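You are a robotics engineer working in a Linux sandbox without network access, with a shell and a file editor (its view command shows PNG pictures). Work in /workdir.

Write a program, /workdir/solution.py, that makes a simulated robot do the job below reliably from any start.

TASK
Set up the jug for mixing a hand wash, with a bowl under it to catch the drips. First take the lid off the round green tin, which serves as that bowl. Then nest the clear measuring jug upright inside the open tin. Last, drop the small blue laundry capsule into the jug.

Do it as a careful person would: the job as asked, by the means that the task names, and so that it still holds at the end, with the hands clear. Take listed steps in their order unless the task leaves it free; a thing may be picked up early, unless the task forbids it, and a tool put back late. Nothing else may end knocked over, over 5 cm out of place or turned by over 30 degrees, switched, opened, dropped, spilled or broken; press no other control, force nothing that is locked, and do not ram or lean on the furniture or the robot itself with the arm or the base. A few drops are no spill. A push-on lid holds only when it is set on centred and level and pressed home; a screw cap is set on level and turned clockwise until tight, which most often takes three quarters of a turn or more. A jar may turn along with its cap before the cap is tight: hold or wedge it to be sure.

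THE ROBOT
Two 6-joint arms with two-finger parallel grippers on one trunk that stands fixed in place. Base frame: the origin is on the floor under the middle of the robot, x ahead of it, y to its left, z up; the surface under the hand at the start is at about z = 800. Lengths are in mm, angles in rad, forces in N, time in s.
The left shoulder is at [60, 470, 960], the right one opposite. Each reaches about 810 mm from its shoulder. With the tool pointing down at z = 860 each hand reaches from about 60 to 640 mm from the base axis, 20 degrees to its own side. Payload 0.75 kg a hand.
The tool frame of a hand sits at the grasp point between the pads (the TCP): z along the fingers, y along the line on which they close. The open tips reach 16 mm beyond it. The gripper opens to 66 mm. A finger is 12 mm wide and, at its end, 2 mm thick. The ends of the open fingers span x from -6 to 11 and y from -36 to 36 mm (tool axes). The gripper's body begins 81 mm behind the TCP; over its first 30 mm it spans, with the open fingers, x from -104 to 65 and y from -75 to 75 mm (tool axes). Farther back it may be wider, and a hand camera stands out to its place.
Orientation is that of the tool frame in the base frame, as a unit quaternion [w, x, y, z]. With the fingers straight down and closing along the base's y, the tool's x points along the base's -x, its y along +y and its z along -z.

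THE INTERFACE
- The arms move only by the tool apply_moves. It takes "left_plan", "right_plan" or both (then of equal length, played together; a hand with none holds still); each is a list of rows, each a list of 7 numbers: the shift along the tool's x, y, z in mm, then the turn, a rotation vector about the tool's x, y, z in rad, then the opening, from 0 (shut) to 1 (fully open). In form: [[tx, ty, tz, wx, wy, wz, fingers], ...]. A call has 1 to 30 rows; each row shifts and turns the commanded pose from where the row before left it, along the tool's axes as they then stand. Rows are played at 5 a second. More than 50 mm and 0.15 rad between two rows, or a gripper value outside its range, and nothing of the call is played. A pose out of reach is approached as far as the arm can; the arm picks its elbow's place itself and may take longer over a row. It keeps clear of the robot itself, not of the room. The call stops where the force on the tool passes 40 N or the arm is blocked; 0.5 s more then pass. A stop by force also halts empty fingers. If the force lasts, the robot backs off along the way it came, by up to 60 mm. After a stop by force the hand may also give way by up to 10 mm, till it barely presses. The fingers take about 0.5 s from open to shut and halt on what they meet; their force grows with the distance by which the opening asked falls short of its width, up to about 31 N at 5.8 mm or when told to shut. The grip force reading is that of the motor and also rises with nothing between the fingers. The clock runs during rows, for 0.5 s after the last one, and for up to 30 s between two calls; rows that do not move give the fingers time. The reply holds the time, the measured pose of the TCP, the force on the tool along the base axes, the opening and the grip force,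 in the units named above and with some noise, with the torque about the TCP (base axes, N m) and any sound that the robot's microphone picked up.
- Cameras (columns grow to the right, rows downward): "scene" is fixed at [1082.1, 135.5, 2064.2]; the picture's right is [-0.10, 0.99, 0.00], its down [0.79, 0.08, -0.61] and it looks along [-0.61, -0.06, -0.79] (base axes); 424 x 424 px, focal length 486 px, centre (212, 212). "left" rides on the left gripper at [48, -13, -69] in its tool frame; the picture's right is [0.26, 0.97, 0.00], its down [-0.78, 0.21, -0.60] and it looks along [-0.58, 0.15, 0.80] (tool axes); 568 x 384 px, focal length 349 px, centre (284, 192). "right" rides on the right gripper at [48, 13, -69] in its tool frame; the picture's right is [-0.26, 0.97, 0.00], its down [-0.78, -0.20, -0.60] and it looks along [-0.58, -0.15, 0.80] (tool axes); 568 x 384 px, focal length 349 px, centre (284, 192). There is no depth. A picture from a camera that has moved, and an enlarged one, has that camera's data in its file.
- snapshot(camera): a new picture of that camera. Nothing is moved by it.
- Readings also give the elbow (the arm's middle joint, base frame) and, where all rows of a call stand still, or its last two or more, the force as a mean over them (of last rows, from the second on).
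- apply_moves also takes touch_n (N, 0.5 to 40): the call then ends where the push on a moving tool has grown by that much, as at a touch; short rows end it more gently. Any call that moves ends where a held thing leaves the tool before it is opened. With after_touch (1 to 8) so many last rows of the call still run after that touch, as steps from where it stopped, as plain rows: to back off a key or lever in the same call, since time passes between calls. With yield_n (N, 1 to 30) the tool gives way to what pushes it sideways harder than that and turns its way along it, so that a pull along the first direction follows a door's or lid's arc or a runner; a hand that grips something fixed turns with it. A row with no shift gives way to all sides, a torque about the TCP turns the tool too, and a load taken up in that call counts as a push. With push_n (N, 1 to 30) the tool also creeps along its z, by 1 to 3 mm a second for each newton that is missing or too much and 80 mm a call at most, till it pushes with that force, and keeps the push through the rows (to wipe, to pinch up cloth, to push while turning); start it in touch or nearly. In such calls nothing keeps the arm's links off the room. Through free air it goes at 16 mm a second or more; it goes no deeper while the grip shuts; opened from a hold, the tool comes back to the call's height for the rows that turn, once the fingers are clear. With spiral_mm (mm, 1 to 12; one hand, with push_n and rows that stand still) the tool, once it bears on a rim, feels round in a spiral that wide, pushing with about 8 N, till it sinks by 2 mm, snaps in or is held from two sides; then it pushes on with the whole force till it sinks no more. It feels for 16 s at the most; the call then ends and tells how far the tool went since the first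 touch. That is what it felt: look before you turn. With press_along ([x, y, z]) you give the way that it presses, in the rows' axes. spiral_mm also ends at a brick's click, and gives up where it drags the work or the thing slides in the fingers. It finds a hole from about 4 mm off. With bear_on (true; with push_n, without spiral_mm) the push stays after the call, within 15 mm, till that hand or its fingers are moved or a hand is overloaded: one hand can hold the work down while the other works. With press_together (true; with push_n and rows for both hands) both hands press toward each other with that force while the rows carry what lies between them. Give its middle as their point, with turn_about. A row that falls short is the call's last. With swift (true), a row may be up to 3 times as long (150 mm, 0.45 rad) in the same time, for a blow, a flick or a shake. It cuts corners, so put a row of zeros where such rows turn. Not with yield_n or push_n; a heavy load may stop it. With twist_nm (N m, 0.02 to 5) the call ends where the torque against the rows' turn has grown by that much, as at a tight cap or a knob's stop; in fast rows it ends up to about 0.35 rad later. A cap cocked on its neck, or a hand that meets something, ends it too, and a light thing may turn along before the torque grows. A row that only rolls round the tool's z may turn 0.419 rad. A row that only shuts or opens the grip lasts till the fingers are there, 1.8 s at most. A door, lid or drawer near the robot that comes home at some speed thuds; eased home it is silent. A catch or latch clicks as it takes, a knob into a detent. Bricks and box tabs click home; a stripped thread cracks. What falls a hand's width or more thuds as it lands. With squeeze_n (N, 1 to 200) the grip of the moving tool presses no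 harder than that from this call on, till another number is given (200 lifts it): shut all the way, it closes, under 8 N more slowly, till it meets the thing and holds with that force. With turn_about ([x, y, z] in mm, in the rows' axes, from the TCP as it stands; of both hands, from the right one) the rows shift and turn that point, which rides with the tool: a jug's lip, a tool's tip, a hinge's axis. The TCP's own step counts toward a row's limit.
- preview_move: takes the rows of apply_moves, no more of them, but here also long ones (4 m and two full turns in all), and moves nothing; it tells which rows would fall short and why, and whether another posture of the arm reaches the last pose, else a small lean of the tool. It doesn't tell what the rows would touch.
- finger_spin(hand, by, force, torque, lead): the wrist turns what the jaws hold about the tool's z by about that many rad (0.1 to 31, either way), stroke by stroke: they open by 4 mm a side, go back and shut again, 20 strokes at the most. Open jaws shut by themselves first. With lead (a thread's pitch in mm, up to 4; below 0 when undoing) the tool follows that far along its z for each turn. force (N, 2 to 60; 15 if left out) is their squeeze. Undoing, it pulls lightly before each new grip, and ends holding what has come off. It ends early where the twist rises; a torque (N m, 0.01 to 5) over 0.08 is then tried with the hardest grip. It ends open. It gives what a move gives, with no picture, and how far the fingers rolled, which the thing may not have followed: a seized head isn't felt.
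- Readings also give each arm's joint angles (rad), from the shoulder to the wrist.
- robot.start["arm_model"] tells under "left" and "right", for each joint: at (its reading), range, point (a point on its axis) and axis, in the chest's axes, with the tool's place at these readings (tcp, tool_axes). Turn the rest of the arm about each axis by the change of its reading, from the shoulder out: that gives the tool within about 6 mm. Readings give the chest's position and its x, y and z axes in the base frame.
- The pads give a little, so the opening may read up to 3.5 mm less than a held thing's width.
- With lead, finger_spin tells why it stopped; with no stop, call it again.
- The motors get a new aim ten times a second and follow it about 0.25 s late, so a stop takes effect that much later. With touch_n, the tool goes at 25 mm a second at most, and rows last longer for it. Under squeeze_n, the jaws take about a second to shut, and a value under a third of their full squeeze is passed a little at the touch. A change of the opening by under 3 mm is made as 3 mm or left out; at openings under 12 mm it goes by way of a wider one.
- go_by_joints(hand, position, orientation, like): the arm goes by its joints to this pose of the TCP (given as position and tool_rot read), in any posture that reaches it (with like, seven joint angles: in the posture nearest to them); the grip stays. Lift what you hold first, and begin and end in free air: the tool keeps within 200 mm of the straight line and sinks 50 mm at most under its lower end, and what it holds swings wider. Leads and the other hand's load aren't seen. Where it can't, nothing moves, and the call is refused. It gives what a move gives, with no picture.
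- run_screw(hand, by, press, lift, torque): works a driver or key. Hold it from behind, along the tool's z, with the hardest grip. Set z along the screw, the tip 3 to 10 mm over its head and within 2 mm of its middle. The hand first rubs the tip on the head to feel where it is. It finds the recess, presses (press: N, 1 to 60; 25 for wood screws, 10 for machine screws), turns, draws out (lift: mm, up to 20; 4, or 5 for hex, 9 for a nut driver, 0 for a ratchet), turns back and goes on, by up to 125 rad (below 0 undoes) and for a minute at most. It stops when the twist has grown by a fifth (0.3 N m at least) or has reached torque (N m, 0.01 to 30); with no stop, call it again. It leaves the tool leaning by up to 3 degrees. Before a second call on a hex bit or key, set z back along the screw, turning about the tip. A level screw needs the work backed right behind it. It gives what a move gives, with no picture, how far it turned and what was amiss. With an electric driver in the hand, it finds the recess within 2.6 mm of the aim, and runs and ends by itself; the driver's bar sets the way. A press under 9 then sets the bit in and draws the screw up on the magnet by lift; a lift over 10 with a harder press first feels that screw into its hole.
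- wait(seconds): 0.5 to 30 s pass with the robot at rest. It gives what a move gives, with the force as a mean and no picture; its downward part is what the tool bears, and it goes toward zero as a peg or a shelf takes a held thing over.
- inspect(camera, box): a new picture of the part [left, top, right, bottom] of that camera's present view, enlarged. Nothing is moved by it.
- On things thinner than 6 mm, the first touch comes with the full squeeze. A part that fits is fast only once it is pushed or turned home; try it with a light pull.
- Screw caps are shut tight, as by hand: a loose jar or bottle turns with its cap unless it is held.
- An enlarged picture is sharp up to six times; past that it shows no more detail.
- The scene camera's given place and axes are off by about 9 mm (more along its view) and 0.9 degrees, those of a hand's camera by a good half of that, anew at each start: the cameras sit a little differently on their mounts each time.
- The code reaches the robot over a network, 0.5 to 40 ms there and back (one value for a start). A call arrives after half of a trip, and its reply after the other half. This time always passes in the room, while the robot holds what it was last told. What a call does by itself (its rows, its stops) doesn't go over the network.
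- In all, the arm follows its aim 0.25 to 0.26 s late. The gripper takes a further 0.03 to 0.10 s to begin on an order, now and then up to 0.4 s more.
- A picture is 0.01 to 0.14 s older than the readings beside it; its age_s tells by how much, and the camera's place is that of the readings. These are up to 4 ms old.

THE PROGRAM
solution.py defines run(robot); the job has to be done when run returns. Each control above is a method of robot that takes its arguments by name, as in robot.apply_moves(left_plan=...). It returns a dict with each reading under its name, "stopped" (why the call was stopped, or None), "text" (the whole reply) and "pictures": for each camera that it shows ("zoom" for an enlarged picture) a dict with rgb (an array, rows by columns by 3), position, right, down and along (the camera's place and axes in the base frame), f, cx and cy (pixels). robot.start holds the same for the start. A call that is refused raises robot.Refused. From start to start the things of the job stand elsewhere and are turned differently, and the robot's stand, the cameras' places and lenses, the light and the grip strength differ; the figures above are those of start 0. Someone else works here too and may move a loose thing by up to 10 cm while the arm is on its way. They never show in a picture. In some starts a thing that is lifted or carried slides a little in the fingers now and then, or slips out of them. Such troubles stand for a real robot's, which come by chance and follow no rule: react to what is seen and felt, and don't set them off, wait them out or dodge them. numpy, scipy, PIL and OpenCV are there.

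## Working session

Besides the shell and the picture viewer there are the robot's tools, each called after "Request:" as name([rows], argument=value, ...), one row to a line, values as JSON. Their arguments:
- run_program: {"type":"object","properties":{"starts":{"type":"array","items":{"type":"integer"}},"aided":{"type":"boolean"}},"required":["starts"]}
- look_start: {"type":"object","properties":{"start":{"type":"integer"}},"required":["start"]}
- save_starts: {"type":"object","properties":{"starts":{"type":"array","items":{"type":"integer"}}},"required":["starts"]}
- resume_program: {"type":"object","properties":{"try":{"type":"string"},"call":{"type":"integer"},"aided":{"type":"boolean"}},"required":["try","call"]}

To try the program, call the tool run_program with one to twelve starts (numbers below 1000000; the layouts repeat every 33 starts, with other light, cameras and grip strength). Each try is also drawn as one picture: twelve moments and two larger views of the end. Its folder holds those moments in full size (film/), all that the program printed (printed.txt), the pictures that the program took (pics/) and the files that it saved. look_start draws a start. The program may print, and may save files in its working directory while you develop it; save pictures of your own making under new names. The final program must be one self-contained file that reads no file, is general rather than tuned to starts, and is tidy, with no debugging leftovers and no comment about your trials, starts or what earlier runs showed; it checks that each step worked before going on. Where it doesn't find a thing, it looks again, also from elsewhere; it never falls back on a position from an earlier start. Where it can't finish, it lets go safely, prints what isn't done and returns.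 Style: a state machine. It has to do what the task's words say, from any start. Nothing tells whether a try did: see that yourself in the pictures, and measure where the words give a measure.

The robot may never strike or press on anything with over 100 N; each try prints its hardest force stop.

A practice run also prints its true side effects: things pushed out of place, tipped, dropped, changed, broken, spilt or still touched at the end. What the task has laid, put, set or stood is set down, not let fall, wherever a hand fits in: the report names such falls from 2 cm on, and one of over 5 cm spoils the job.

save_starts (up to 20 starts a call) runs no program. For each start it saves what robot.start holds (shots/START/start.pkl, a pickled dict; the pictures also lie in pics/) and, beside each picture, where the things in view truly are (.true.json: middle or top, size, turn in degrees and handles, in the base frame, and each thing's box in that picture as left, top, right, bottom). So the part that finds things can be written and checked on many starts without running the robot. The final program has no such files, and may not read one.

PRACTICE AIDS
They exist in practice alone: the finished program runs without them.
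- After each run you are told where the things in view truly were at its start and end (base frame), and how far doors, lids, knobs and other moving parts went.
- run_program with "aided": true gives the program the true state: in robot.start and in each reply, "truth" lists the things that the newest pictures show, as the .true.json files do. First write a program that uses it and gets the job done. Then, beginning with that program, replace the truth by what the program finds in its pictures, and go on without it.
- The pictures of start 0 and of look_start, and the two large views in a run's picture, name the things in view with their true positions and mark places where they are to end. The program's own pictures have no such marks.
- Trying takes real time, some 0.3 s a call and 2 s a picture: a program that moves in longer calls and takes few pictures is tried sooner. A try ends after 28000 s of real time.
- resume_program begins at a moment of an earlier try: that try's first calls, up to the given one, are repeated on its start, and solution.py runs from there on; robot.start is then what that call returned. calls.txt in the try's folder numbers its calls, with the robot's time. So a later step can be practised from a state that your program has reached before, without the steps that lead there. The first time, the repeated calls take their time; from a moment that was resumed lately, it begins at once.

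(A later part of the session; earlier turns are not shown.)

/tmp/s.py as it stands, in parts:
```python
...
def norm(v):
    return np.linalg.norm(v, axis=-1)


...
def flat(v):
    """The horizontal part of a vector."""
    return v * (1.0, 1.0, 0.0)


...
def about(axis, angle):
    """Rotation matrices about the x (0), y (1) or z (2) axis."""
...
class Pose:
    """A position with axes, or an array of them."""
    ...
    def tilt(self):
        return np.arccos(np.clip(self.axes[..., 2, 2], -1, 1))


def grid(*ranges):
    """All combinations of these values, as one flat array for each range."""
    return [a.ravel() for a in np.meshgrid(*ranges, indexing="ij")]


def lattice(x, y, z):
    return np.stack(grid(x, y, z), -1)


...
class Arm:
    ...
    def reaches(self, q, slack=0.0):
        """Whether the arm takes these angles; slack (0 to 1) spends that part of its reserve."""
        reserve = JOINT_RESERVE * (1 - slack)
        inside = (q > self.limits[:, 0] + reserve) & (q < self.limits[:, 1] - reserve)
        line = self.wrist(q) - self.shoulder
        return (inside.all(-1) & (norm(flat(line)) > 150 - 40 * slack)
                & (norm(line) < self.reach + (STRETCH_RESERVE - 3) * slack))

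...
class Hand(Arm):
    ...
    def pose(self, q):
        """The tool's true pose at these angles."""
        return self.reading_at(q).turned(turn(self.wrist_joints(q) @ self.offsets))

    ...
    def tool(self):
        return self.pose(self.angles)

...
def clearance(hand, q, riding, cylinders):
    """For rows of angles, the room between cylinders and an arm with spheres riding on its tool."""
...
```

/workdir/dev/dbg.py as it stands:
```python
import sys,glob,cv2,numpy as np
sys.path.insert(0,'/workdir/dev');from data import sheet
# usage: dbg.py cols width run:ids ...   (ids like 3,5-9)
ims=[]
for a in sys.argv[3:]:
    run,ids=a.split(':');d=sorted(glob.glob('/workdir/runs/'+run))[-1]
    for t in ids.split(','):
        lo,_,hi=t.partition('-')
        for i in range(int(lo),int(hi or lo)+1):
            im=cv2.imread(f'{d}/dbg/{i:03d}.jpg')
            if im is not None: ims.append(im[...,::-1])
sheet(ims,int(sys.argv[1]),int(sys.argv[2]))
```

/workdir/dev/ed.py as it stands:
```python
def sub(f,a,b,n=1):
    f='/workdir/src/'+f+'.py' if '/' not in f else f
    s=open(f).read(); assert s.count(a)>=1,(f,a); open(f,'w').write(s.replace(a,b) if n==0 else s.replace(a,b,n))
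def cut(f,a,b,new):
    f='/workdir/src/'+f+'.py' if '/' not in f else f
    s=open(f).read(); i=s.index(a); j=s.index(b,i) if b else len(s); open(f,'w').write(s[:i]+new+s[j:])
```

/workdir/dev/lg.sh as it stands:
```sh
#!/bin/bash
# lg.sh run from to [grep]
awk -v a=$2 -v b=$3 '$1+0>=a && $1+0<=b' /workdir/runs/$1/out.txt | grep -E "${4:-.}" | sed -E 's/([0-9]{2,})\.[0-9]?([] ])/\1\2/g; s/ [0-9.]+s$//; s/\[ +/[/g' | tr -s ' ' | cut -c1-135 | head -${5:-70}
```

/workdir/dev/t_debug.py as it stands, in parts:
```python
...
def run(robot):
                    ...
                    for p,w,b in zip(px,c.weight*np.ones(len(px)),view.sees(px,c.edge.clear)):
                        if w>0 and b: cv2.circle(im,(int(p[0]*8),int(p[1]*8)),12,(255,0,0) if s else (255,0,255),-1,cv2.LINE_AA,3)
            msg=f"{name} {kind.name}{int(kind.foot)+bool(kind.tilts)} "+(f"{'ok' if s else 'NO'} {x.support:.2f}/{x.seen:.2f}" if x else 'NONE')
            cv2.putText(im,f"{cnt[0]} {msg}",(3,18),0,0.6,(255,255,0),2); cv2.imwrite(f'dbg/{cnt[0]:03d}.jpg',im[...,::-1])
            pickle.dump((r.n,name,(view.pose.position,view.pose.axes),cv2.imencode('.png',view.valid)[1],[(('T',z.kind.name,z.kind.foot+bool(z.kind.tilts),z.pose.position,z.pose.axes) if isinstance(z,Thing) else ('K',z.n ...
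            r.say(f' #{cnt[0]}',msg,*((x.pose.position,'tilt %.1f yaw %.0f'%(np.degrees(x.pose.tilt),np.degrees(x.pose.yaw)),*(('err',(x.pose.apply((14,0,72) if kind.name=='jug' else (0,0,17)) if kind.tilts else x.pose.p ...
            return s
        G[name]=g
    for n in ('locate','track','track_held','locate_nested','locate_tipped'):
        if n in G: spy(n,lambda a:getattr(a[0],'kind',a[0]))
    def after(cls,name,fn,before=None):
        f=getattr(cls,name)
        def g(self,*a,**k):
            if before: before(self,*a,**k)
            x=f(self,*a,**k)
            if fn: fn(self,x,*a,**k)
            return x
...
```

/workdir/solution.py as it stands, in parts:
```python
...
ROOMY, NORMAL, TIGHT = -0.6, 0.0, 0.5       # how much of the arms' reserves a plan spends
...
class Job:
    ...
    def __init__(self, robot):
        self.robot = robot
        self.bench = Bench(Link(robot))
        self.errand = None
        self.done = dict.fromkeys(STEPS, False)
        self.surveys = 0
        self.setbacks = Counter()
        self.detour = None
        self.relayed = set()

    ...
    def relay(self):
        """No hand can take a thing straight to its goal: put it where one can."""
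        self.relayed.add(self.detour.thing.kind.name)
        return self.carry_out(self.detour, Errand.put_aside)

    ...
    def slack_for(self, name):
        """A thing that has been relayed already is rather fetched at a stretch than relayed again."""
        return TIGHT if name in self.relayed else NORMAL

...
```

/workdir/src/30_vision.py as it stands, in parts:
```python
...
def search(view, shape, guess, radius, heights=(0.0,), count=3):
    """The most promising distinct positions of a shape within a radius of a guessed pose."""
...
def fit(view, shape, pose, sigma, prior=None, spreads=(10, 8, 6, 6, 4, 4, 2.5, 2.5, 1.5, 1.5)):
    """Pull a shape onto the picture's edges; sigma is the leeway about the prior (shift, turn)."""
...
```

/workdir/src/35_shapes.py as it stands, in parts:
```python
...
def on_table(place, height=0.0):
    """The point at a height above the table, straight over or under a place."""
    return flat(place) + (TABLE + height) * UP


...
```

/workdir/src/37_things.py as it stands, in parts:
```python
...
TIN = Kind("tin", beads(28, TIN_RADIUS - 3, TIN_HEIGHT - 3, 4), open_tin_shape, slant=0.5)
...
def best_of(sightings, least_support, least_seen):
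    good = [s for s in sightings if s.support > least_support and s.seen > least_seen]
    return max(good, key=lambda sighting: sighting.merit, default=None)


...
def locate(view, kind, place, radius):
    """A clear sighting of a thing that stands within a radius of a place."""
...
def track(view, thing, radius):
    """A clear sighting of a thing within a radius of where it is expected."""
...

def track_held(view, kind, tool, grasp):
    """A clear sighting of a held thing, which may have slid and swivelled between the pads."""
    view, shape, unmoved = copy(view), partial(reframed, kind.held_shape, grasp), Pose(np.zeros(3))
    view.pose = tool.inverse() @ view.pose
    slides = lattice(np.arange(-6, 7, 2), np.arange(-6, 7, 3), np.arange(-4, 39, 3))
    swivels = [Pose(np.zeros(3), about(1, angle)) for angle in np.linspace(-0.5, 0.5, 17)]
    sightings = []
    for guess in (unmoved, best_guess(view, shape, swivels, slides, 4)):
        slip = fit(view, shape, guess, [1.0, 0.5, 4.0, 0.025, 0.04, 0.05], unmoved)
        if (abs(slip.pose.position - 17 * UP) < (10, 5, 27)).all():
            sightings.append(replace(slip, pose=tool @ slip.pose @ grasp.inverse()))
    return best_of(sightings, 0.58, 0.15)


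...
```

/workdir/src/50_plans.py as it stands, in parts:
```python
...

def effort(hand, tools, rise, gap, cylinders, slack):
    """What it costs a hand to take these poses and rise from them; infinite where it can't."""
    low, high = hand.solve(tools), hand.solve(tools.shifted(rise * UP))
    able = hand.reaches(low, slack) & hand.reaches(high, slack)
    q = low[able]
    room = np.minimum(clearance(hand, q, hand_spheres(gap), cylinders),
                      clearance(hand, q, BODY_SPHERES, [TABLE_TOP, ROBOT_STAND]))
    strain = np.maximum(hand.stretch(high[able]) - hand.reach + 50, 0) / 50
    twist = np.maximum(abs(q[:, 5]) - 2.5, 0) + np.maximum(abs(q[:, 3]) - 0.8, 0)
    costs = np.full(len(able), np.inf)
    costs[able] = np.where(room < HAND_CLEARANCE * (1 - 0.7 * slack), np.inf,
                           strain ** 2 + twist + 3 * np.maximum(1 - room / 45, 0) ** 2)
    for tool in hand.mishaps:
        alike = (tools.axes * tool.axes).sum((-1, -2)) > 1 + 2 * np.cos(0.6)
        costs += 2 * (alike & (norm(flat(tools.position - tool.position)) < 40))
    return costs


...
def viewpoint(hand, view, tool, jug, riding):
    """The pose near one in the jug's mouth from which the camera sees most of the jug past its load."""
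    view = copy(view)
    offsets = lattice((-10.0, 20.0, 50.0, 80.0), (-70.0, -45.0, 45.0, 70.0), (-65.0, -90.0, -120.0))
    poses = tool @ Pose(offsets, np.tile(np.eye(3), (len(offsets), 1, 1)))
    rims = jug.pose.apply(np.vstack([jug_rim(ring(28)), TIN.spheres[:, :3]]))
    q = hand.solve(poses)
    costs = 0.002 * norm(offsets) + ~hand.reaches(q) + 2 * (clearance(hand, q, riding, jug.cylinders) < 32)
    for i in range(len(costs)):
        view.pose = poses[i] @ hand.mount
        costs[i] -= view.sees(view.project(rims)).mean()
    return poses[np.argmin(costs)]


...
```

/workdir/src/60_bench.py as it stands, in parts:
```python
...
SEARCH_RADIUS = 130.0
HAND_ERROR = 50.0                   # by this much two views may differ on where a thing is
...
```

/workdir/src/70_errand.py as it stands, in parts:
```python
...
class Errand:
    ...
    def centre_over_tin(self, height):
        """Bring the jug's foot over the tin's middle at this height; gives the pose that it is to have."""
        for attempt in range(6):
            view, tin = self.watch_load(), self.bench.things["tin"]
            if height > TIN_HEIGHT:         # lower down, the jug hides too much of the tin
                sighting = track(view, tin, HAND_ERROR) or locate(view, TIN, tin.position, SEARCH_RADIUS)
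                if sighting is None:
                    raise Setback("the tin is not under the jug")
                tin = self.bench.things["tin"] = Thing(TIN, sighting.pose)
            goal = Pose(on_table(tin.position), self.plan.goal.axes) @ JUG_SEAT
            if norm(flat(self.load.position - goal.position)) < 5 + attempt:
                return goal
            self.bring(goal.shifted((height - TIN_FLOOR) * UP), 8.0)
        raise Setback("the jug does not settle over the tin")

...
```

```bash
cat > /tmp/x.py <<'E'
from ed import *
sub('50_plans','''def effort(hand, tools, rise, gap, cylinders, slack):''','''def mishaps_near(hand, tools):
    """For each of these poses, how often a step has failed in one like it."""
    return sum(((tools.axes * tool.axes).sum((-1, -2)) > 1 + 2 * np.cos(0.6))
               & (norm(flat(tools.position - tool.position)) < 40) for tool in hand.mishaps)


def effort(hand, tools, rise, gap, cylinders, slack):''')
sub('50_plans','''    for tool in hand.mishaps:
        alike = (tools.axes * tool.axes).sum((-1, -2)) > 1 + 2 * np.cos(0.6)
        costs += 2 * (alike & (norm(flat(tools.position - tool.position)) < 40))
    return costs
''','''    return costs + 2 * mishaps_near(hand, tools)
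''')
sub('50_plans','''    offsets = lattice((-10.0, 20.0, 50.0, 80.0), (-70.0, -45.0, 45.0, 70.0), (-65.0, -90.0, -120.0))
    poses = tool @ Pose(offsets, np.tile(np.eye(3), (len(offsets), 1, 1)))
''','''    x, y, z, pitch = grid((-10, 20, 50, 80), (-70, -45, 0, 45, 70), (-65, -90, -120), (-0.25, 0.0, 0.25))
    poses = tool @ Pose(np.c_[x, y, z], about(1, pitch))
''')
sub('50_plans','''    costs = 0.002 * norm(offsets) + ~hand.reaches(q) + 2 * (clearance(hand, q, riding, jug.cylinders) < 32)
''','''    costs = (0.002 * norm(poses.position - tool.position) + 0.2 * abs(pitch) + 0.2 * mishaps_near(hand, poses)
             + ~hand.reaches(q) + 2 * (clearance(hand, q, riding, jug.cylinders) < 32))
''')
sub('37_things','''def track_held(view, kind, tool, grasp):''','''def track_level(view, kind, place, radius):
    """A clear sighting of a round thing of which too little shows to tell its height and tilt."""
    level = Pose(on_table(place, kind.foot))
    guesses = [level] + search(view, kind.shape, level, radius, (-4, 2, 8), count=2)
    sightings = [fit(view, kind.shape, pose, [30.0, 30.0, 2.0, 0.01, 0.01, 1e-4], level) for pose in guesses]
    return best_of([s for s in sightings if norm(s.pose.position - level.position) < radius], 0.43, 0.12)


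def track_held(view, kind, tool, grasp):''')
sub('70_errand','''                sighting = track(view, tin, HAND_ERROR) or locate(view, TIN, tin.position, SEARCH_RADIUS)
''','''                sighting = (track_level(view, TIN, tin.position, HAND_ERROR)
                            or locate(view, TIN, tin.position, SEARCH_RADIUS))
''')
sub('/workdir/dev/t_debug.py',"'locate_nested','locate_tipped'):","'locate_nested','locate_tipped','track_level'):")
E
cd /workdir/dev && python3 - < /tmp/x.py && cd .. && dev/lg.sh 027_start306 60 66; cat dev/sumr.py
```

```text
60 fly l [480 21 1068] miss [0.8 -0.1 1.5] q [-0.8 0.7 0.7 -0.2 1.1 -2.6]
61 #21 locate capsule0 ok 0.95/1.00 [496 -4.3 794] tilt 0.1 yaw 71 err [4.6 5.7 -5.2]
61 #22 locate capsule0 ok 0.67/1.00 [489 -1.3 785] tilt 0.2 yaw 70 err [-3. 8.7 -14]
61 #23 locate capsule0 NO 0.57/1.00 [492 1.4 840] tilt 0.8 yaw 99 err [0.1 11 40]
61 STATE NEST_JUG t=99
61 STATE RELAY t=99
61 PLAN put_aside capsule right cost 11 lean -0.75 az -146 goal [470 -360 800] q [0.6 1.3 0.6 0.8 1.2 1.6] offs [-0.4 -1.6 -1.2]
62 fly l [279 500 1150] miss [0.5 -0.8 1.3] q [0.2 -0.2 1.5 -0. 1.9 0.2]
63 fly r [498 -12 874] miss [-1. -1.8 -2. ] q [0.6 1.2 0.5 0.8 1.2 1.7]
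64 grip 60 60 [498 -13 872]
65 #24 track capsule0 ok 0.93/0.88 [512 37 798] tilt 0.4 yaw 70 err [2.5 -1.9 -1.7]
65 PRINT RELAY: the right arm is at the end of its reach
65 STATE RECOVER t=113
66 grip 72 66 [498 -13 872]
import sys,glob,re
cap=int(sys.argv[2]) if len(sys.argv)>2 else 8
for d in sorted(glob.glob('/workdir/runs/'+sys.argv[1]),key=lambda d:(d.split('_start')[0],int(re.findall(r'\d+',d)[-1]))):
    L=open(d+'/out.txt').read().split('\n')
    print(d.split('/')[-1],' '.join(l.split()[2][:4] for l in L if ' STATE ' in l and 'SURVEY' not in l and 'PREPARE' not in l)[:90],L[-2][:80])
    X=[l for l in L if re.search(r'PRINT|!!|calib.*False|locate (jug|tin)\d+ NO|track\w* \w+ NO|Error',l) and 'pop' not in l and 'thud' not in l]
    for l in X[:cap]: print('    ',re.sub(' +',' ',l)[:130])
    if len(X)>cap: print('     ...',len(X))
```

```bash
cd /workdir && cat src/*.py dev/t_debug.py > solution.py && tail -12 dev/t_job.py && cd dev && (timeout 500 python3 t_job.py '[1,2]' > /tmp/j1.txt & timeout 500 python3 t_job.py '[3,4]' > /tmp/j2.txt; wait); wc -l /tmp/j?.txt; cat /tmp/j?.txt | grep -iE 'reach|fail|error' | cut -c1-220
```

```text
        for _ in range(30):
            if not job.undone: break
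            state=job.undone[0] if state is State.SURVEY else getattr(job,state.name.lower())()
    except Setback as e: log.append('FAIL '+str(e))
    return not job.undone,log,time.time()-t
if __name__=='__main__':
  n=0;bad=0
  for seed in eval(sys.argv[1]):
    for s in (eval(sys.argv[2]) if len(sys.argv)>2 else range(33)):
        ok,log,t=sim(s,seed);n+=1;bad+=not ok
        if not ok or len(log)>(3 if seed==0 else 5): print(seed,s,*log,'%.0fs'%t,flush=True)
  print(bad,'of',n,'failed')
  2 /tmp/j1.txt
  2 /tmp/j2.txt
  4 total
0 of 66 failed
0 of 66 failed
```

```bash
cat > /tmp/x.py <<'E'
from ed import *
sub('80_job','self.relayed = set()','self.relays = Counter()')
sub('80_job','self.relayed.add(self.detour.thing.kind.name)','self.relays[self.detour.thing.kind.name] += 1')
sub('80_job','''        """A thing that has been relayed already is rather fetched at a stretch than relayed again."""
        return TIGHT if name in self.relayed else NORMAL''','''        """A thing is rather fetched at a stretch than relayed again and again."""
        return TIGHT if self.relays[name] > 1 else NORMAL''')
E
cd /workdir/dev && python3 - < /tmp/x.py && (timeout 500 python3 t_job.py '[0,2]' > /tmp/j1.txt & timeout 500 python3 t_job.py '[3,5]' > /tmp/j2.txt; wait); cat /tmp/j?.txt | cut -c1-200; cd /workdir; cat src/*.py dev/t_debug.py > solution.py
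```

```text
0 16 put_:lidR0.0@380,-320 put_:jugL0.7@350,40 nest:jugR0.3 drop:capL5.5 6s
0 18 put_:lidR0.0@440,-340 put_:jugL0.8@400,30 put_:capR7.3@550,-470 nest:jugR0.4 drop:capR1.4 3s
0 25 put_:lidR0.2@500,-290 put_:jugL4.3@440,70 nest:jugR2.2 drop:capL4.7 5s
0 26 put_:lidR0.2@500,-220 put_:capR8.1@540,-420 nest:jugL0.8 drop:capR2.0 2s
2 25 put_:lidR0.2@500,-290 put_:jugL4.4@440,70 (jug->396,140) put_:jugL4.4@440,70 nest:jugR2.3 drop:capL5.3 11s
0 of 66 failed
3 18 put_:lidR0.0@440,-340 put_:jugL0.6@400,30 put_:capR8.0@550,-470 (jug->331,11) nest:jugR0.1 drop:capR1.4 3s
0 of 66 failed
```

Request:
run_program(starts=[306,232,230,312,313,314,315,316,317,318,319,320], aided=true)

```text
start 306: the program ran to its end; ended at 276 s after 154 calls; force stops 0; side effects: none; picture: runs/028_start306/film.png
truly, at the start (base frame, mm): mending tin middle [370.0, 13.0, 830.0], turned -90.0 degrees; measuring jug middle [441.0, 264.0, 872.0], turned 120.0 degrees; laundry capsule middle [492.0, -10.0, 809.0], turned 72.0 degrees; lid middle [370.0, 13.0, 863.0], turned -90.0 degrees; thread spool middle [470.0, 413.0, 821.0], turned -90.0 degrees; chevron reflector middle [554.0, -380.0, 800.0], its own corners [[527.0, -342.0, 800.0], [527.0, -418.0, 800.0], [590.0, -380.0, 800.0], [590.0, -380.0, 800.0]], 100% lying open
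truly, at the end (base frame, mm): mending tin middle [370.0, 12.0, 830.0], turned -90.0 degrees; measuring jug middle [363.0, 27.0, 876.0], turned 113.0 degrees; laundry capsule middle [352.0, -2.0, 829.0], turned -6.0 degrees; lint roller middle [310.0, -750.0, 826.0], turned -78.0 degrees
truly, parts that move: dial turns from 0 (shut) to 355 (open) degrees: 0 at the start, 0 to 0 on the way, 0 at the end
RELAY: the right arm stopped: stopped in row 6 (right hand): the held thing left the tool; the commanded pose is now the measured one

start 232: the program ran to its end; ended at 228 s after 138 calls; force stops 0; side effects: none; picture: runs/028_start232/film.png
truly, at the start (base frame, mm): mending tin middle [448.0, -130.0, 830.0], turned -90.0 degrees; measuring jug middle [305.0, 120.0, 872.0], turned -154.0 degrees; laundry capsule middle [458.0, -9.0, 809.0], turned 27.0 degrees; lid middle [448.0, -130.0, 863.0], turned -90.0 degrees
truly, at the end (base frame, mm): mending tin middle [449.0, -129.0, 830.0], turned -90.0 degrees; measuring jug middle [429.0, -132.0, 876.0], turned -163.0 degrees; laundry capsule middle [442.0, -117.0, 817.0], turned 153.0 degrees; lid middle [374.0, -314.0, 817.0], turned -85.0 degrees; dial middle [520.0, -690.0, 848.0], turned to 0.0 degrees (shut 0.0, open 355.0); lint roller middle [260.0, -750.0, 826.0], turned -78.0 degrees; reflector strip middle [520.0, 510.0, 800.0], its own corners [[513.0, 581.0, 800.0], [503.0, 441.0, 800.0], [528.0, 439.0, 800.0], [538.0, 579.0, 800.0]], 100% lying open; ruler middle [360.0, -750.0, 801.0], turned -94.0 degrees; pencil middle [420.0, -730.0, 804.0], turned -81.0 degrees; chevron reflector middle [504.0, -380.0, 800.0], its own corners [[477.0, -342.0, 800.0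], [477.0, -418.0, 800.0], [540.0, -380.0, 800.0], [540.0, -380.0, 800.0]], 100% lying open; kitchen timer middle [520.0, -690.0, 817.0], turned -102.0 degrees
truly, parts that move: dial turns from 0 (shut) to 355 (open) degrees: 0 at the start, 0 to 0 on the way, 0 at the end

start 230: the program ran to its end; ended at 205 s after 128 calls; force stops 0; side effects: none; picture: runs/028_start230/film.png
truly, at the start (base frame, mm): mending tin middle [320.0, -303.0, 830.0], turned -90.0 degrees; measuring jug middle [283.0, -59.0, 872.0], turned -96.0 degrees; laundry capsule middle [485.0, -107.0, 809.0], turned 30.0 degrees; lid middle [320.0, -303.0, 863.0], turned -90.0 degrees; reflector strip middle [520.0, 460.0, 800.0], its own corners [[513.0, 531.0, 800.0], [503.0, 391.0, 800.0], [528.0, 389.0, 800.0], [538.0, 529.0, 800.0]], 100% lying open
truly, at the end (base frame, mm): mending tin middle [320.0, -303.0, 830.0], turned -90.0 degrees; measuring jug middle [319.0, -322.0, 876.0], turned -96.0 degrees; laundry capsule middle [307.0, -315.0, 817.0], turned -70.0 degrees; lid middle [315.0, -503.0, 817.0], turned -94.0 degrees; pressing cloth middle [413.0, 699.0, 801.0], its own corners [[246.0, 816.0, 801.0], [250.0, 592.0, 801.0], [570.0, 591.0, 801.0], [566.0, 815.0, 801.0]], 100% lying open; chevron reflector middle [504.0, -430.0, 800.0], its own corners [[477.0, -392.0, 800.0], [477.0, -468.0, 800.0], [540.0, -430.0, 800.0], [540.0, -430.0, 800.0]], 100% lying open; reflector strip middle [520.0, 460.0, 800.0], its own corners [[513.0, 531.0, 800.0], [503.0, 391.0, 800.0], [528.0, 389.0, 800.0], [538.0, 529.0, 800.0]], 100% lying open

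start 312: the program ran to its end; ended at 185 s after 119 calls; force stops 0; side effects: none; picture: runs/028_start312/film.png
truly, at the start (base frame, mm): mending tin middle [320.0, -130.0, 830.0], turned -90.0 degrees; measuring jug middle [303.0, 60.0, 872.0], turned 78.0 degrees; laundry capsule middle [471.0, -59.0, 809.0], turned -61.0 degrees; lid middle [320.0, -130.0, 863.0], turned -90.0 degrees; thread spool middle [420.0, 270.0, 821.0], turned -90.0 degrees; chevron reflector middle [504.0, -330.0, 800.0], its own corners [[477.0, -292.0, 800.0], [477.0, -368.0, 800.0], [540.0, -330.0, 800.0], [540.0, -330.0, 800.0]], 100% lying open
truly, at the end (base frame, mm): mending tin middle [319.0, -130.0, 830.0], turned -90.0 degrees; measuring jug middle [310.0, -118.0, 876.0], turned 120.0 degrees; laundry capsule middle [327.0, -126.0, 817.0], turned 173.0 degrees; lid middle [362.0, -336.0, 817.0], turned -83.0 degrees; lint roller middle [260.0, -700.0, 826.0], turned -78.0 degrees; ruler middle [360.0, -700.0, 801.0], turned -94.0 degrees; dial middle [520.0, -640.0, 848.0], turned to 0.0 degrees (shut 0.0, open 355.0); pencil middle [420.0, -680.0, 804.0], turned -81.0 degrees; thread spool middle [420.0, 270.0, 821.0], turned -90.0 degrees; kitchen timer middle [520.0, -640.0, 817.0], turned -102.0 degrees; linen spray bottle trigger middle [520.0, -829.0, 980.0], turned to -0.0 degrees (shut 0.0, open 20.0)
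truly, parts that move: dial turns from 0 (shut) to 355 (open) degrees: 0 at the start, 0 to 0 on the way, 0 at the end; linen spray bottle trigger turns from 0 (shut) to 20 (open) degrees: -0 at the start, -0 to -0 on the way, -0 at the end

start 313: the program ran to its end; ended at 363 s after 193 calls; force stops 0; side effects: none; picture: runs/028_start313/film.png
truly, at the start (base frame, mm): mending tin middle [422.0, -130.0, 830.0], turned -90.0 degrees; measuring jug middle [352.0, 215.0, 872.0], turned -113.0 degrees; laundry capsule middle [530.0, 8.0, 809.0], turned 160.0 degrees; lid middle [422.0, -130.0, 863.0], turned -90.0 degrees; thread spool middle [522.0, 270.0, 821.0], turned -90.0 degrees
truly, at the end (base frame, mm): mending tin middle [421.0, -130.0, 830.0], turned -90.0 degrees; measuring jug middle [407.0, -137.0, 876.0], turned -141.0 degrees; laundry capsule middle [412.0, -143.0, 817.0], turned 0.0 degrees; lid middle [413.0, -327.0, 817.0], turned -95.0 degrees; lint roller middle [310.0, -750.0, 826.0], turned -78.0 degrees; ruler middle [410.0, -750.0, 801.0], turned -94.0 degrees
truly, parts that move: dial turns from 0 (shut) to 355 (open) degrees: 0 at the start, 0 to 0 on the way, 0 at the end
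RELAY: the jug is no longer where it was

start 314: the program ran to its end; ended at 185 s after 125 calls; force stops 0; side effects: none; picture: runs/028_start314/film.png
truly, at the start (base frame, mm): mending tin middle [370.0, -325.0, 830.0], turned -90.0 degrees; measuring jug middle [322.0, 6.0, 872.0], turned 120.0 degrees; laundry capsule middle [538.0, -150.0, 809.0], turned 76.0 degrees; lid middle [370.0, -325.0, 863.0], turned -90.0 degrees; chevron reflector middle [554.0, -430.0, 800.0], its own corners [[527.0, -392.0, 800.0], [527.0, -468.0, 800.0], [590.0, -430.0, 800.0], [590.0, -430.0, 800.0]], 100% lying open; reflector strip middle [570.0, 460.0, 800.0], its own corners [[563.0, 531.0, 800.0], [553.0, 391.0, 800.0], [578.0, 389.0, 800.0], [588.0, 529.0, 800.0]], 100% lying open
truly, at the end (base frame, mm): mending tin middle [369.0, -326.0, 830.0], turned -90.0 degrees; measuring jug middle [358.0, -310.0, 876.0], turned 121.0 degrees; laundry capsule middle [383.0, -330.0, 817.0], turned 62.0 degrees; lid middle [337.0, -525.0, 817.0], turned -91.0 degrees; pressing cloth middle [463.0, 699.0, 801.0], its own corners [[296.0, 816.0, 801.0], [300.0, 592.0, 801.0], [620.0, 591.0, 801.0], [616.0, 815.0, 801.0]], 100% lying open
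truly, parts that move: dial turns from 0 (shut) to 355 (open) degrees: 0 at the start, 0 to 0 on the way, 0 at the end

start 315: the program ran to its end; ended at 357 s after 204 calls; force stops 0; side effects: none; picture: runs/028_start315/film.png
truly, at the start (base frame, mm): mending tin middle [420.0, -146.0, 830.0], turned -90.0 degrees; measuring jug middle [449.0, 112.0, 872.0], turned -153.0 degrees; laundry capsule middle [532.0, -123.0, 809.0], turned -118.0 degrees; lid middle [420.0, -146.0, 863.0], turned -90.0 degrees; thread spool middle [520.0, 254.0, 821.0], turned -90.0 degrees; chevron reflector middle [604.0, -230.0, 800.0], its own corners [[577.0, -192.0, 800.0], [577.0, -268.0, 800.0], [640.0, -230.0, 800.0], [640.0, -230.0, 800.0]], 100% lying open
truly, at the end (base frame, mm): mending tin middle [420.0, -146.0, 830.0], turned -90.0 degrees; measuring jug middle [402.0, -142.0, 876.0], turned -177.0 degrees; laundry capsule middle [425.0, -132.0, 817.0], turned -13.0 degrees; lint roller middle [360.0, -600.0, 826.0], turned -78.0 degrees; ruler middle [460.0, -600.0, 801.0], turned -94.0 degrees; lid middle [480.0, -337.0, 817.0], turned -96.0 degrees; pencil middle [520.0, -580.0, 804.0], turned -81.0 degrees; linen spray bottle trigger middle [620.0, -729.0, 980.0], turned to -0.0 degrees (shut 0.0, open 20.0)
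truly, parts that move: dial turns from 0 (shut) to 355 (open) degrees: 0 at the start, 0 to 0 on the way, 0 at the end; linen spray bottle trigger turns from 0 (shut) to 20 (open) degrees: -0 at the start, -0 to -0 on the way, -0 at the end

start 316: the program ran to its end; ended at 216 s after 129 calls; force stops 0; side effects: none; picture: runs/028_start316/film.png
truly, at the start (base frame, mm): mending tin middle [370.0, -265.0, 830.0], turned -90.0 degrees; measuring jug middle [330.0, 58.0, 872.0], turned -147.0 degrees; laundry capsule middle [519.0, -98.0, 809.0], turned -97.0 degrees; lid middle [370.0, -265.0, 863.0], turned -90.0 degrees
truly, at the end (base frame, mm): mending tin middle [370.0, -265.0, 830.0], turned -90.0 degrees; measuring jug middle [352.0, -266.0, 876.0], turned -175.0 degrees; laundry capsule middle [372.0, -266.0, 817.0], turned -48.0 degrees; lid middle [385.0, -456.0, 817.0], turned -87.0 degrees; lint roller middle [310.0, -750.0, 826.0], turned -78.0 degrees
truly, parts that move: dial turns from 0 (shut) to 355 (open) degrees: 0 at the start, 0 to 0 on the way, 0 at the end

start 317: the program ran to its end; ended at 217 s after 126 calls; force stops 0; side effects: none; picture: runs/028_start317/film.png
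truly, at the start (base frame, mm): mending tin middle [370.0, -76.0, 830.0], turned -90.0 degrees; measuring jug middle [353.0, 104.0, 872.0], turned -89.0 degrees; laundry capsule middle [508.0, 12.0, 809.0], turned -7.0 degrees; lid middle [370.0, -76.0, 863.0], turned -90.0 degrees; thread spool middle [470.0, 324.0, 821.0], turned -90.0 degrees
truly, at the end (base frame, mm): mending tin middle [370.0, -78.0, 830.0], turned -90.0 degrees; measuring jug middle [368.0, -92.0, 876.0], turned -94.0 degrees; laundry capsule middle [368.0, -79.0, 817.0], turned 49.0 degrees

start 318: the program ran to its end; ended at 235 s after 137 calls; force stops 0; side effects: none; picture: runs/028_start318/film.png
truly, at the start (base frame, mm): mending tin middle [370.0, -28.0, 830.0], turned -90.0 degrees; measuring jug middle [363.0, 248.0, 872.0], turned 4.0 degrees; laundry capsule middle [488.0, 139.0, 809.0], turned -76.0 degrees; thread spool middle [470.0, 372.0, 821.0], turned -90.0 degrees; lid middle [370.0, -28.0, 863.0], turned -90.0 degrees; chevron reflector middle [554.0, -430.0, 800.0], its own corners [[527.0, -392.0, 800.0], [527.0, -468.0, 800.0], [590.0, -430.0, 800.0], [590.0, -430.0, 800.0]], 100% lying open
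truly, at the end (base frame, mm): mending tin middle [369.0, -29.0, 830.0], turned -90.0 degrees; measuring jug middle [381.0, -35.0, 876.0], turned -15.0 degrees; laundry capsule middle [358.0, -44.0, 817.0], turned -152.0 degrees; lid middle [374.0, -234.0, 817.0], turned -107.0 degrees; chevron reflector middle [554.0, -430.0, 800.0], its own corners [[527.0, -392.0, 800.0], [527.0, -468.0, 800.0], [590.0, -430.0, 800.0], [590.0, -430.0, 800.0]], 100% lying open

start 319: the program ran to its end; ended at 257 s after 144 calls; force stops 0; side effects: none; picture: runs/028_start319/film.png
truly, at the start (base frame, mm): mending tin middle [370.0, -47.0, 830.0], turned -90.0 degrees; measuring jug middle [331.0, 348.0, 872.0], turned 117.0 degrees; laundry capsule middle [523.0, 217.0, 809.0], turned -131.0 degrees; thread spool middle [470.0, 353.0, 821.0], turned -90.0 degrees; chevron reflector middle [554.0, -380.0, 800.0], its own corners [[527.0, -342.0, 800.0], [527.0, -418.0, 800.0], [590.0, -380.0, 800.0], [590.0, -380.0, 800.0]], 100% lying open
truly, at the end (base frame, mm): mending tin middle [370.0, -48.0, 830.0], turned -91.0 degrees; measuring jug middle [365.0, -31.0, 876.0], turned 102.0 degrees; laundry capsule middle [371.0, -56.0, 817.0], turned 99.0 degrees; thread spool middle [470.0, 353.0, 821.0], turned -90.0 degrees; lint roller middle [310.0, -750.0, 826.0], turned -78.0 degrees; ruler middle [410.0, -750.0, 801.0], turned -94.0 degrees
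truly, parts that move: dial turns from 0 (shut) to 355 (open) degrees: 0 at the start, 0 to 0 on the way, 0 at the end
NEST_JUG: the jug is no longer where it was

start 320: the program ran to its end; ended at 220 s after 130 calls; force stops 0; side effects: none; picture: runs/028_start320/film.png
truly, at the start (base frame, mm): mending tin middle [370.0, -39.0, 830.0], turned -90.0 degrees; measuring jug middle [320.0, 259.0, 872.0], turned -144.0 degrees; laundry capsule middle [469.0, 183.0, 809.0], turned 74.0 degrees; thread spool middle [470.0, 361.0, 821.0], turned -90.0 degrees; reflector strip middle [570.0, 510.0, 800.0], its own corners [[563.0, 581.0, 800.0], [553.0, 441.0, 800.0], [577.0, 439.0, 800.0], [587.0, 579.0, 800.0]], 100% lying open; lid middle [370.0, -39.0, 863.0], turned -90.0 degrees
truly, at the end (base frame, mm): mending tin middle [370.0, -39.0, 830.0], turned -92.0 degrees; measuring jug middle [363.0, -58.0, 876.0], turned -105.0 degrees; laundry capsule middle [359.0, -52.0, 817.0], turned -162.0 degrees; thread spool middle [470.0, 361.0, 821.0], turned -90.0 degrees; lint roller middle [310.0, -750.0, 826.0], turned -78.0 degrees; ruler middle [410.0, -750.0, 801.0], turned -94.0 degrees
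truly, parts that move: dial turns from 0 (shut) to 355 (open) degrees: 0 at the start, 0 to 0 on the way, 0 at the end
```

```bash
cd /workdir && python3 dev/sumr.py '028*' 4; grep -h 'track_level' runs/028*/out.txt | awk '{print $6}' | sort | head -8 | tr '\n' ' '; dev/lg.sh 028_start306 61 80 '' 30
```

```text
028_start230 OPEN NEST DROP WITH 128 END t=205 MB 192 cpu 38
     76 #29 track_held jug0 NO 0.27/0.57 [292.9 -52.3 884.6] tilt 2.6 yaw -97 err [ 7.7 -6.1 -5.4] 0.3s
     80 #31 track_held jug0 NO 0.52/0.66 [ 346.9 -295.3 871.1] tilt 12.1 yaw -91 err [ 21.7 9.7 -18.9] 0.3s
     82 #33 track_held jug0 NO 0.50/0.68 [ 345.7 -295.3 864.7] tilt 14.5 yaw -91 err [24.7 11.8 -3.3] 0.3s
     85 #36 track_held jug0 NO 0.34/0.57 [ 340.3 -286.8 818.2] tilt 13.4 yaw -93 err [ 19.3 21.3 -21.8] 0.3s
028_start232 OPEN NEST DROP WITH 138 END t=228 MB 194 cpu 41
     83 #31 track_held jug0 NO 0.36/0.34 [ 472.7 -148. 890.1] tilt 3.4 yaw -170 err [17.4 -2.4 2.1] 0.3s
     87 #35 track_held jug0 NO 0.51/0.41 [ 457.1 -139.4 896. ] tilt 3.4 yaw -171 err [19.7 0.3 0. ] 0.2s
     91 #39 track_held jug0 NO 0.47/0.41 [ 462.8 -129.8 868.4] tilt 5.8 yaw -173 err [21.5 3.8 5.4] 0.3s
028_start306 OPEN NEST RELA RECO NEST DROP WITH 154 END t=276 MB 195 cpu 53
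     73 !! ['stopped in row 6 (right hand): the held thing left the tool; the commanded pose is now the measured one']
     73 PRINT RELAY: the right arm stopped: stopped in row 6 (right hand): the held thing left the tool; the commanded pose is now the 
028_start312 OPEN NEST DROP WITH 119 END t=185 MB 192 cpu 38
028_start313 OPEN NEST RELA RECO NEST RELA NEST DROP WITH 193 END t=363 MB 196 cpu 72
     73 #24 track jug0 NO 0.20/0.53 [337.7 266.4 808.4] tilt 2.0 yaw -112 err [-35.6 89.4 8.4] 0.7s
     73 PRINT RELAY: the jug is no longer where it was
     141 #56 track_held jug0 NO 0.43/0.61 [ 442.8 -145.5 881.4] tilt 8.1 yaw -139 err [ 17.1 -12.5 -5.6] 0.3s
     143 #58 track_held jug0 NO 0.39/0.64 [ 438.8 -152.9 884.1] tilt 10.9 yaw -139 err [ 19. -17.9 -4.9] 0.3s
028_start314 OPEN NEST DROP WITH 125 END t=184 MB 199 cpu 40
028_start315 OPEN NEST RELA NEST RELA NEST DROP WITH 204 END t=357 MB 195 cpu 62
     162 #61 track_held jug0 NO 0.47/0.55 [ 439.2 -150. 870.5] tilt 6.8 yaw -179 err [21.3 -4. 7.5] 0.3s
028_start316 OPEN NEST DROP WITH 129 END t=216 MB 197 cpu 37
     80 #33 track_held jug0 NO 0.56/0.59 [ 369.2 -262.7 869.3] tilt 0.5 yaw -179 err [4.3 4.9 1.3] 0.3s
028_start317 OPEN NEST DROP WITH 126 END t=216 MB 198 cpu 39
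     76 #31 track_held jug0 NO 0.45/0.62 [382.4 -79.9 881.6] tilt 1.1 yaw -97 err [-2.6 -9.8 -6.4] 0.3s
028_start318 OPEN NEST DROP WITH 137 END t=235 MB 201 cpu 41
     83 #31 track_held jug0 NO 0.23/0.54 [357.9 -12. 898.5] tilt 1.1 yaw -13 err [-9.7 2.2 17.5] 0.3s
     85 #33 track_held jug0 NO 0.42/0.62 [383. -22.3 893.3] tilt 5.6 yaw -12 err [ 5.5 6.8 12.3] 0.3s
     91 #39 track_held jug0 NO 0.51/0.66 [369.2 -25.1 832.3] tilt 1.1 yaw -13 err [0.8 4.2 0.3] 0.3s
028_start319 OPEN NEST RECO NEST DROP WITH 144 END t=257 MB 198 cpu 45
     65 #24 track jug0 NO 0.29/0.38 [362.2 294. 797.8] tilt 0.9 yaw 119 err [-6.2 42.8 -2.2] 0.7s
     65 PRINT NEST_JUG: the jug is no longer where it was
     96 #41 track_held jug0 NONE 0.3s
028_start320 OPEN NEST DROP WITH 130 END t=220 MB 198 cpu 40
     80 #31 track_held jug0 NO 0.33/0.46 [363.6 -39.9 886.9] tilt 6.5 yaw -105 err [-12. 0.6 -0.1] 0.3s
0.54/0.34 0.58/0.31 0.64/0.25 0.66/0.27 0.66/0.48 0.68/0.46 0.69/0.64 0.70/0.26 61 fly l [279 500 1150] miss [0. -0.7 0.9] q [0.1 -0.2 1.5 -0. 1.9 0.2]
62 fly r [465 -358 1056] miss [0.2 -0.4 0.7] q [0. 0.5 1. 0.5 1.8 1. ]
63 STATE RELAY t=109
63 PLAN put_aside capsule right cost 11 lean -0.75 az -146 goal [440 -370 800] q [0.6 1.3 0.6 0.8 1.2 1.6] offs [-0.5 -1.5 -1. ]
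64 fly r [498 -13 874] miss [1.2 -0.7 -0.3] q [0.6 1.2 0.5 0.8 1.2 1.7]
65 grip 60 59 [499 -14 872]
66 #24 track capsule0 ok 0.95/1.00 [493 -12 799] tilt 0.0 yaw 71 err [1.6 -2.6 -0.9]
67 move r [495 -20 852] miss [1. -0.2 -6.8] F [26 18 -4.5] gap 59 str 574
68 #25 track capsule0 ok 0.93/1.00 [493 -12 798] tilt 0.2 yaw 71 err [1.8 -2.2 -1.3]
69 move r [495 -20 825] miss [-1.7 -0.8 -3.8] F [5.1 4.1 4.4] gap 59 str 571
70 #26 track capsule0 ok 0.90/1.00 [493 -11 799 ] tilt 0.3 yaw 71 err [1.5 -1.9 -1. ]
71 move r [495 -19 815] miss [0.9 -0. 0.2] F [-23 -16 4.7] gap 59 str 573
72 #27 track capsule0 ok 0.91/0.94 [493 -11 798] tilt 0.4 yaw 71 err [1.6 -1.4 -1.1]
73 !! ['stopped in row 6 (right hand): the held thing left the tool; the commanded pose is now the measured one']
73 PRINT RELAY: the right arm stopped: stopped in row 6 (right hand): the held thing left the tool; the commanded pose is now the measu
73 STATE RECOVER t=123
74 grip 50 50 [498 -19 815]
76 grip 66 65 [500 -18 882]
76 STATE SURVEY t=129
77 fly r [365 -185 1056] miss [-0.5 -1.8 10 ] q [0.5 0.2 1.4 0.5 1.3 1.6]
78 #28 locate lid46 NONE
78 #29 locate lid0 ok 0.92/1.00 [372 -179 800] tilt 0.1 yaw 0 err [2.2 -3.9 0.8]
79 fly r [310 -103 1022] miss [-0.4 -2. 12] q [0.7 0.3 1.4 0.7 1.2 0.5]
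80 #30 locate tin0 ok 0.84/1.00 [377 8.9 796] tilt 1.0 yaw 0 err [7.8 -3.1 -3.3]
80 #31 track tin0 ok 0.84/1.00 [377 9. 796] tilt 0.7 yaw -0 err [7.1 -3. -3.6]
80 #32 locate_nested jug0 NO 0.22/0.67 [370 -5.6 806] tilt 0.8 yaw 142 err [-78 -257 6.5]
```

```bash
cd /workdir && dev/lg.sh 028_start306 81 999 'capsule|PLAN|track jug|level' 40; python3 dev/dbg.py 3 560 '028_start306:27' '028_start230:27,29,31,36' '028_start318:31'
```

```text
85 #34 locate capsule0 ok 0.95/1.00 [498 0.7 795] tilt 0.1 yaw 99 err [4.7 5.7 -4.8]
85 #35 locate capsule0 ok 0.68/1.00 [490 -0.4 785] tilt 0.7 yaw 99 err [-3.6 4.6 -14]
85 #36 locate capsule0 ok 0.67/1.00 [499 -9.1 782] tilt 0.5 yaw 11 err [5.9 -4.1 -17]
85 PLAN nest jug left cost 0.2 lean -0.32 az 65 goal [377 9. 804 ] q [-0.5 0.3 1.8 -0.3 0.9 -1.9] offs [1.3 -1.3 -0.6]
88 #37 track jug0 ok 0.92/0.50 [449 253 801] tilt 0.2 yaw 120 err [1.5 1.8 1.2]
90 #38 track jug0 ok 0.88/0.46 [449 253 801] tilt 0.0 yaw 120 err [1.2 1.4 1.4]
92 #39 track jug0 ok 0.97/0.25 [449 253 800] tilt 0.4 yaw 120 err [1.7 1.3 0.5]
94 #40 track jug0 ok 0.97/0.20 [449 252 800] tilt 0.2 yaw 120 err [1.5 1. 0.1]
103 #45 track_level tin0 ok 0.71/0.32 [373 18 798] tilt 0.1 yaw -0 err [3.4 6.3 -1.2]
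105 #47 track_level tin0 ok 0.66/0.27 [373 17 798] tilt 0.1 yaw -0 err [3.4 5.3 -1.5]
107 #49 track_level tin0 ok 0.64/0.25 [373 17 798] tilt 0.1 yaw -0 err [3.7 5.4 -1.1]
127 #57 locate capsule0 ok 0.95/1.00 [492 -6.9 797] tilt 0.1 yaw 99 err [-1.3 -1.9 -2.7]
127 #58 locate capsule0 ok 0.68/1.00 [484 -8.5 785] tilt 0.7 yaw 98 err [-9.6 -3.5 -14]
127 #59 locate capsule0 ok 0.67/1.00 [493 -17 788 ] tilt 0.8 yaw 10 err [-0.1 -12 -12 ]
127 PLAN drop capsule right cost 8.4 lean -0.75 az -169 goal [371 10 927] q [0.6 1.3 0.5 0.8 1.2 1.6] offs [-0.2 -1.2 -0.8]
130 #60 track capsule0 ok 0.95/1.00 [494 -7.6 798] tilt 0.1 yaw 99 err [0.8 -2.6 -1.1]
132 #61 track capsule0 ok 0.94/1.00 [495 -7.2 798] tilt 0.6 yaw 99 err [1. -2.2 -1.1]
134 #62 track capsule0 ok 0.91/1.00 [495 -6.6 799 ] tilt 0.5 yaw 99 err [1.3 -1.6 -1. ]
136 #63 track capsule0 ok 0.91/1.00 [495 -6.8 799] tilt 0.8 yaw 99 err [1.1 -1.8 -0.8]
143 #64 track jug0 ok 0.89/0.26 [371 15 803 ] tilt 1.5 yaw 112 err [2.9 0.9 -1. ]
```

View /workdir/v/a.png

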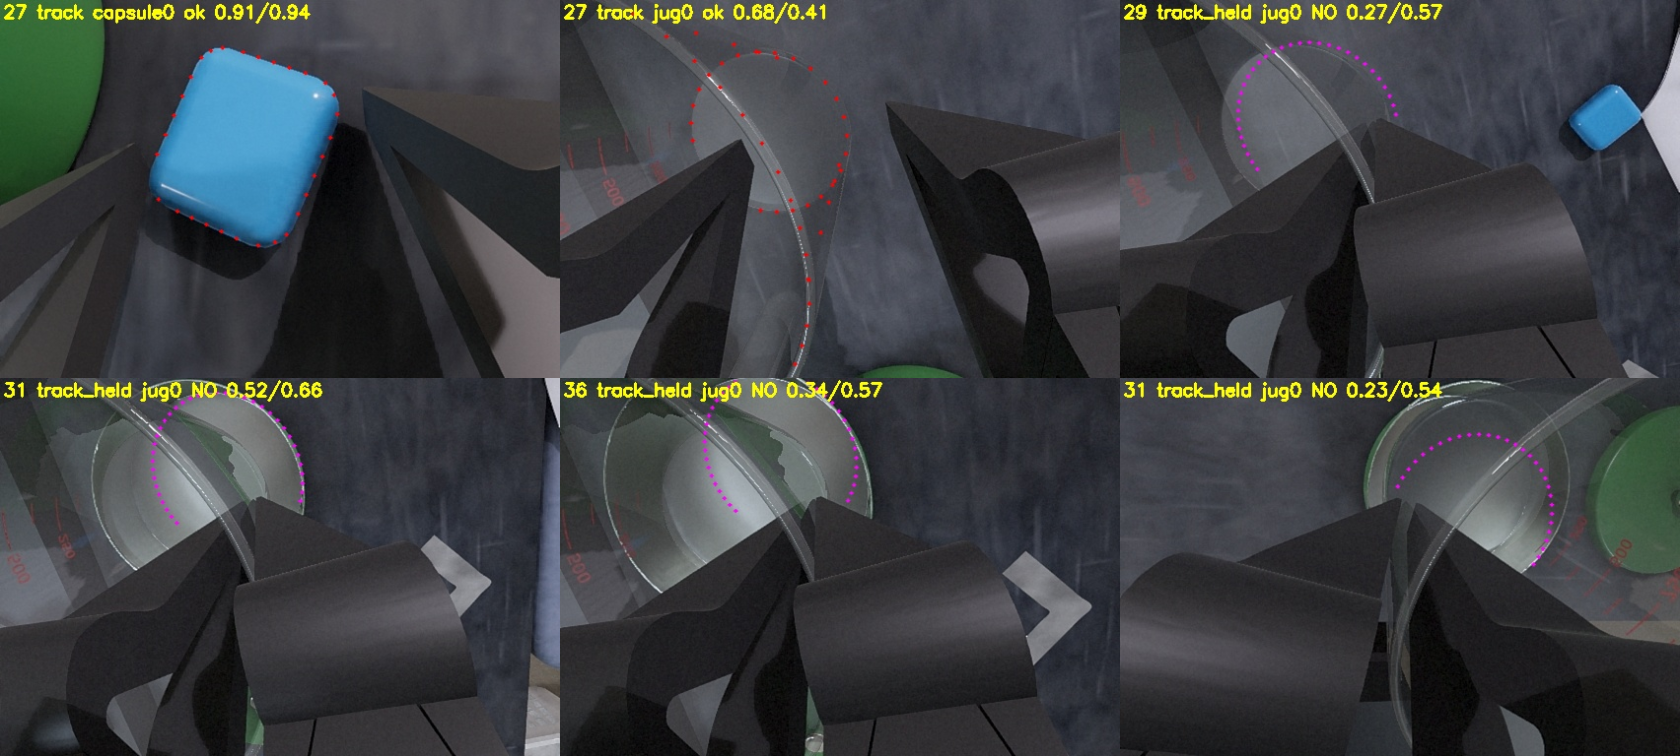

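```bash
cd /workdir && cat src/*.py > solution.py && cp solution.py bak/v5.py && python3 -c "import solution" && awk 'length>116' solution.py; grep -nE 'open\(|pickle|imwrite|truth|/workdir' solution.py
```

```text
(no output)
```

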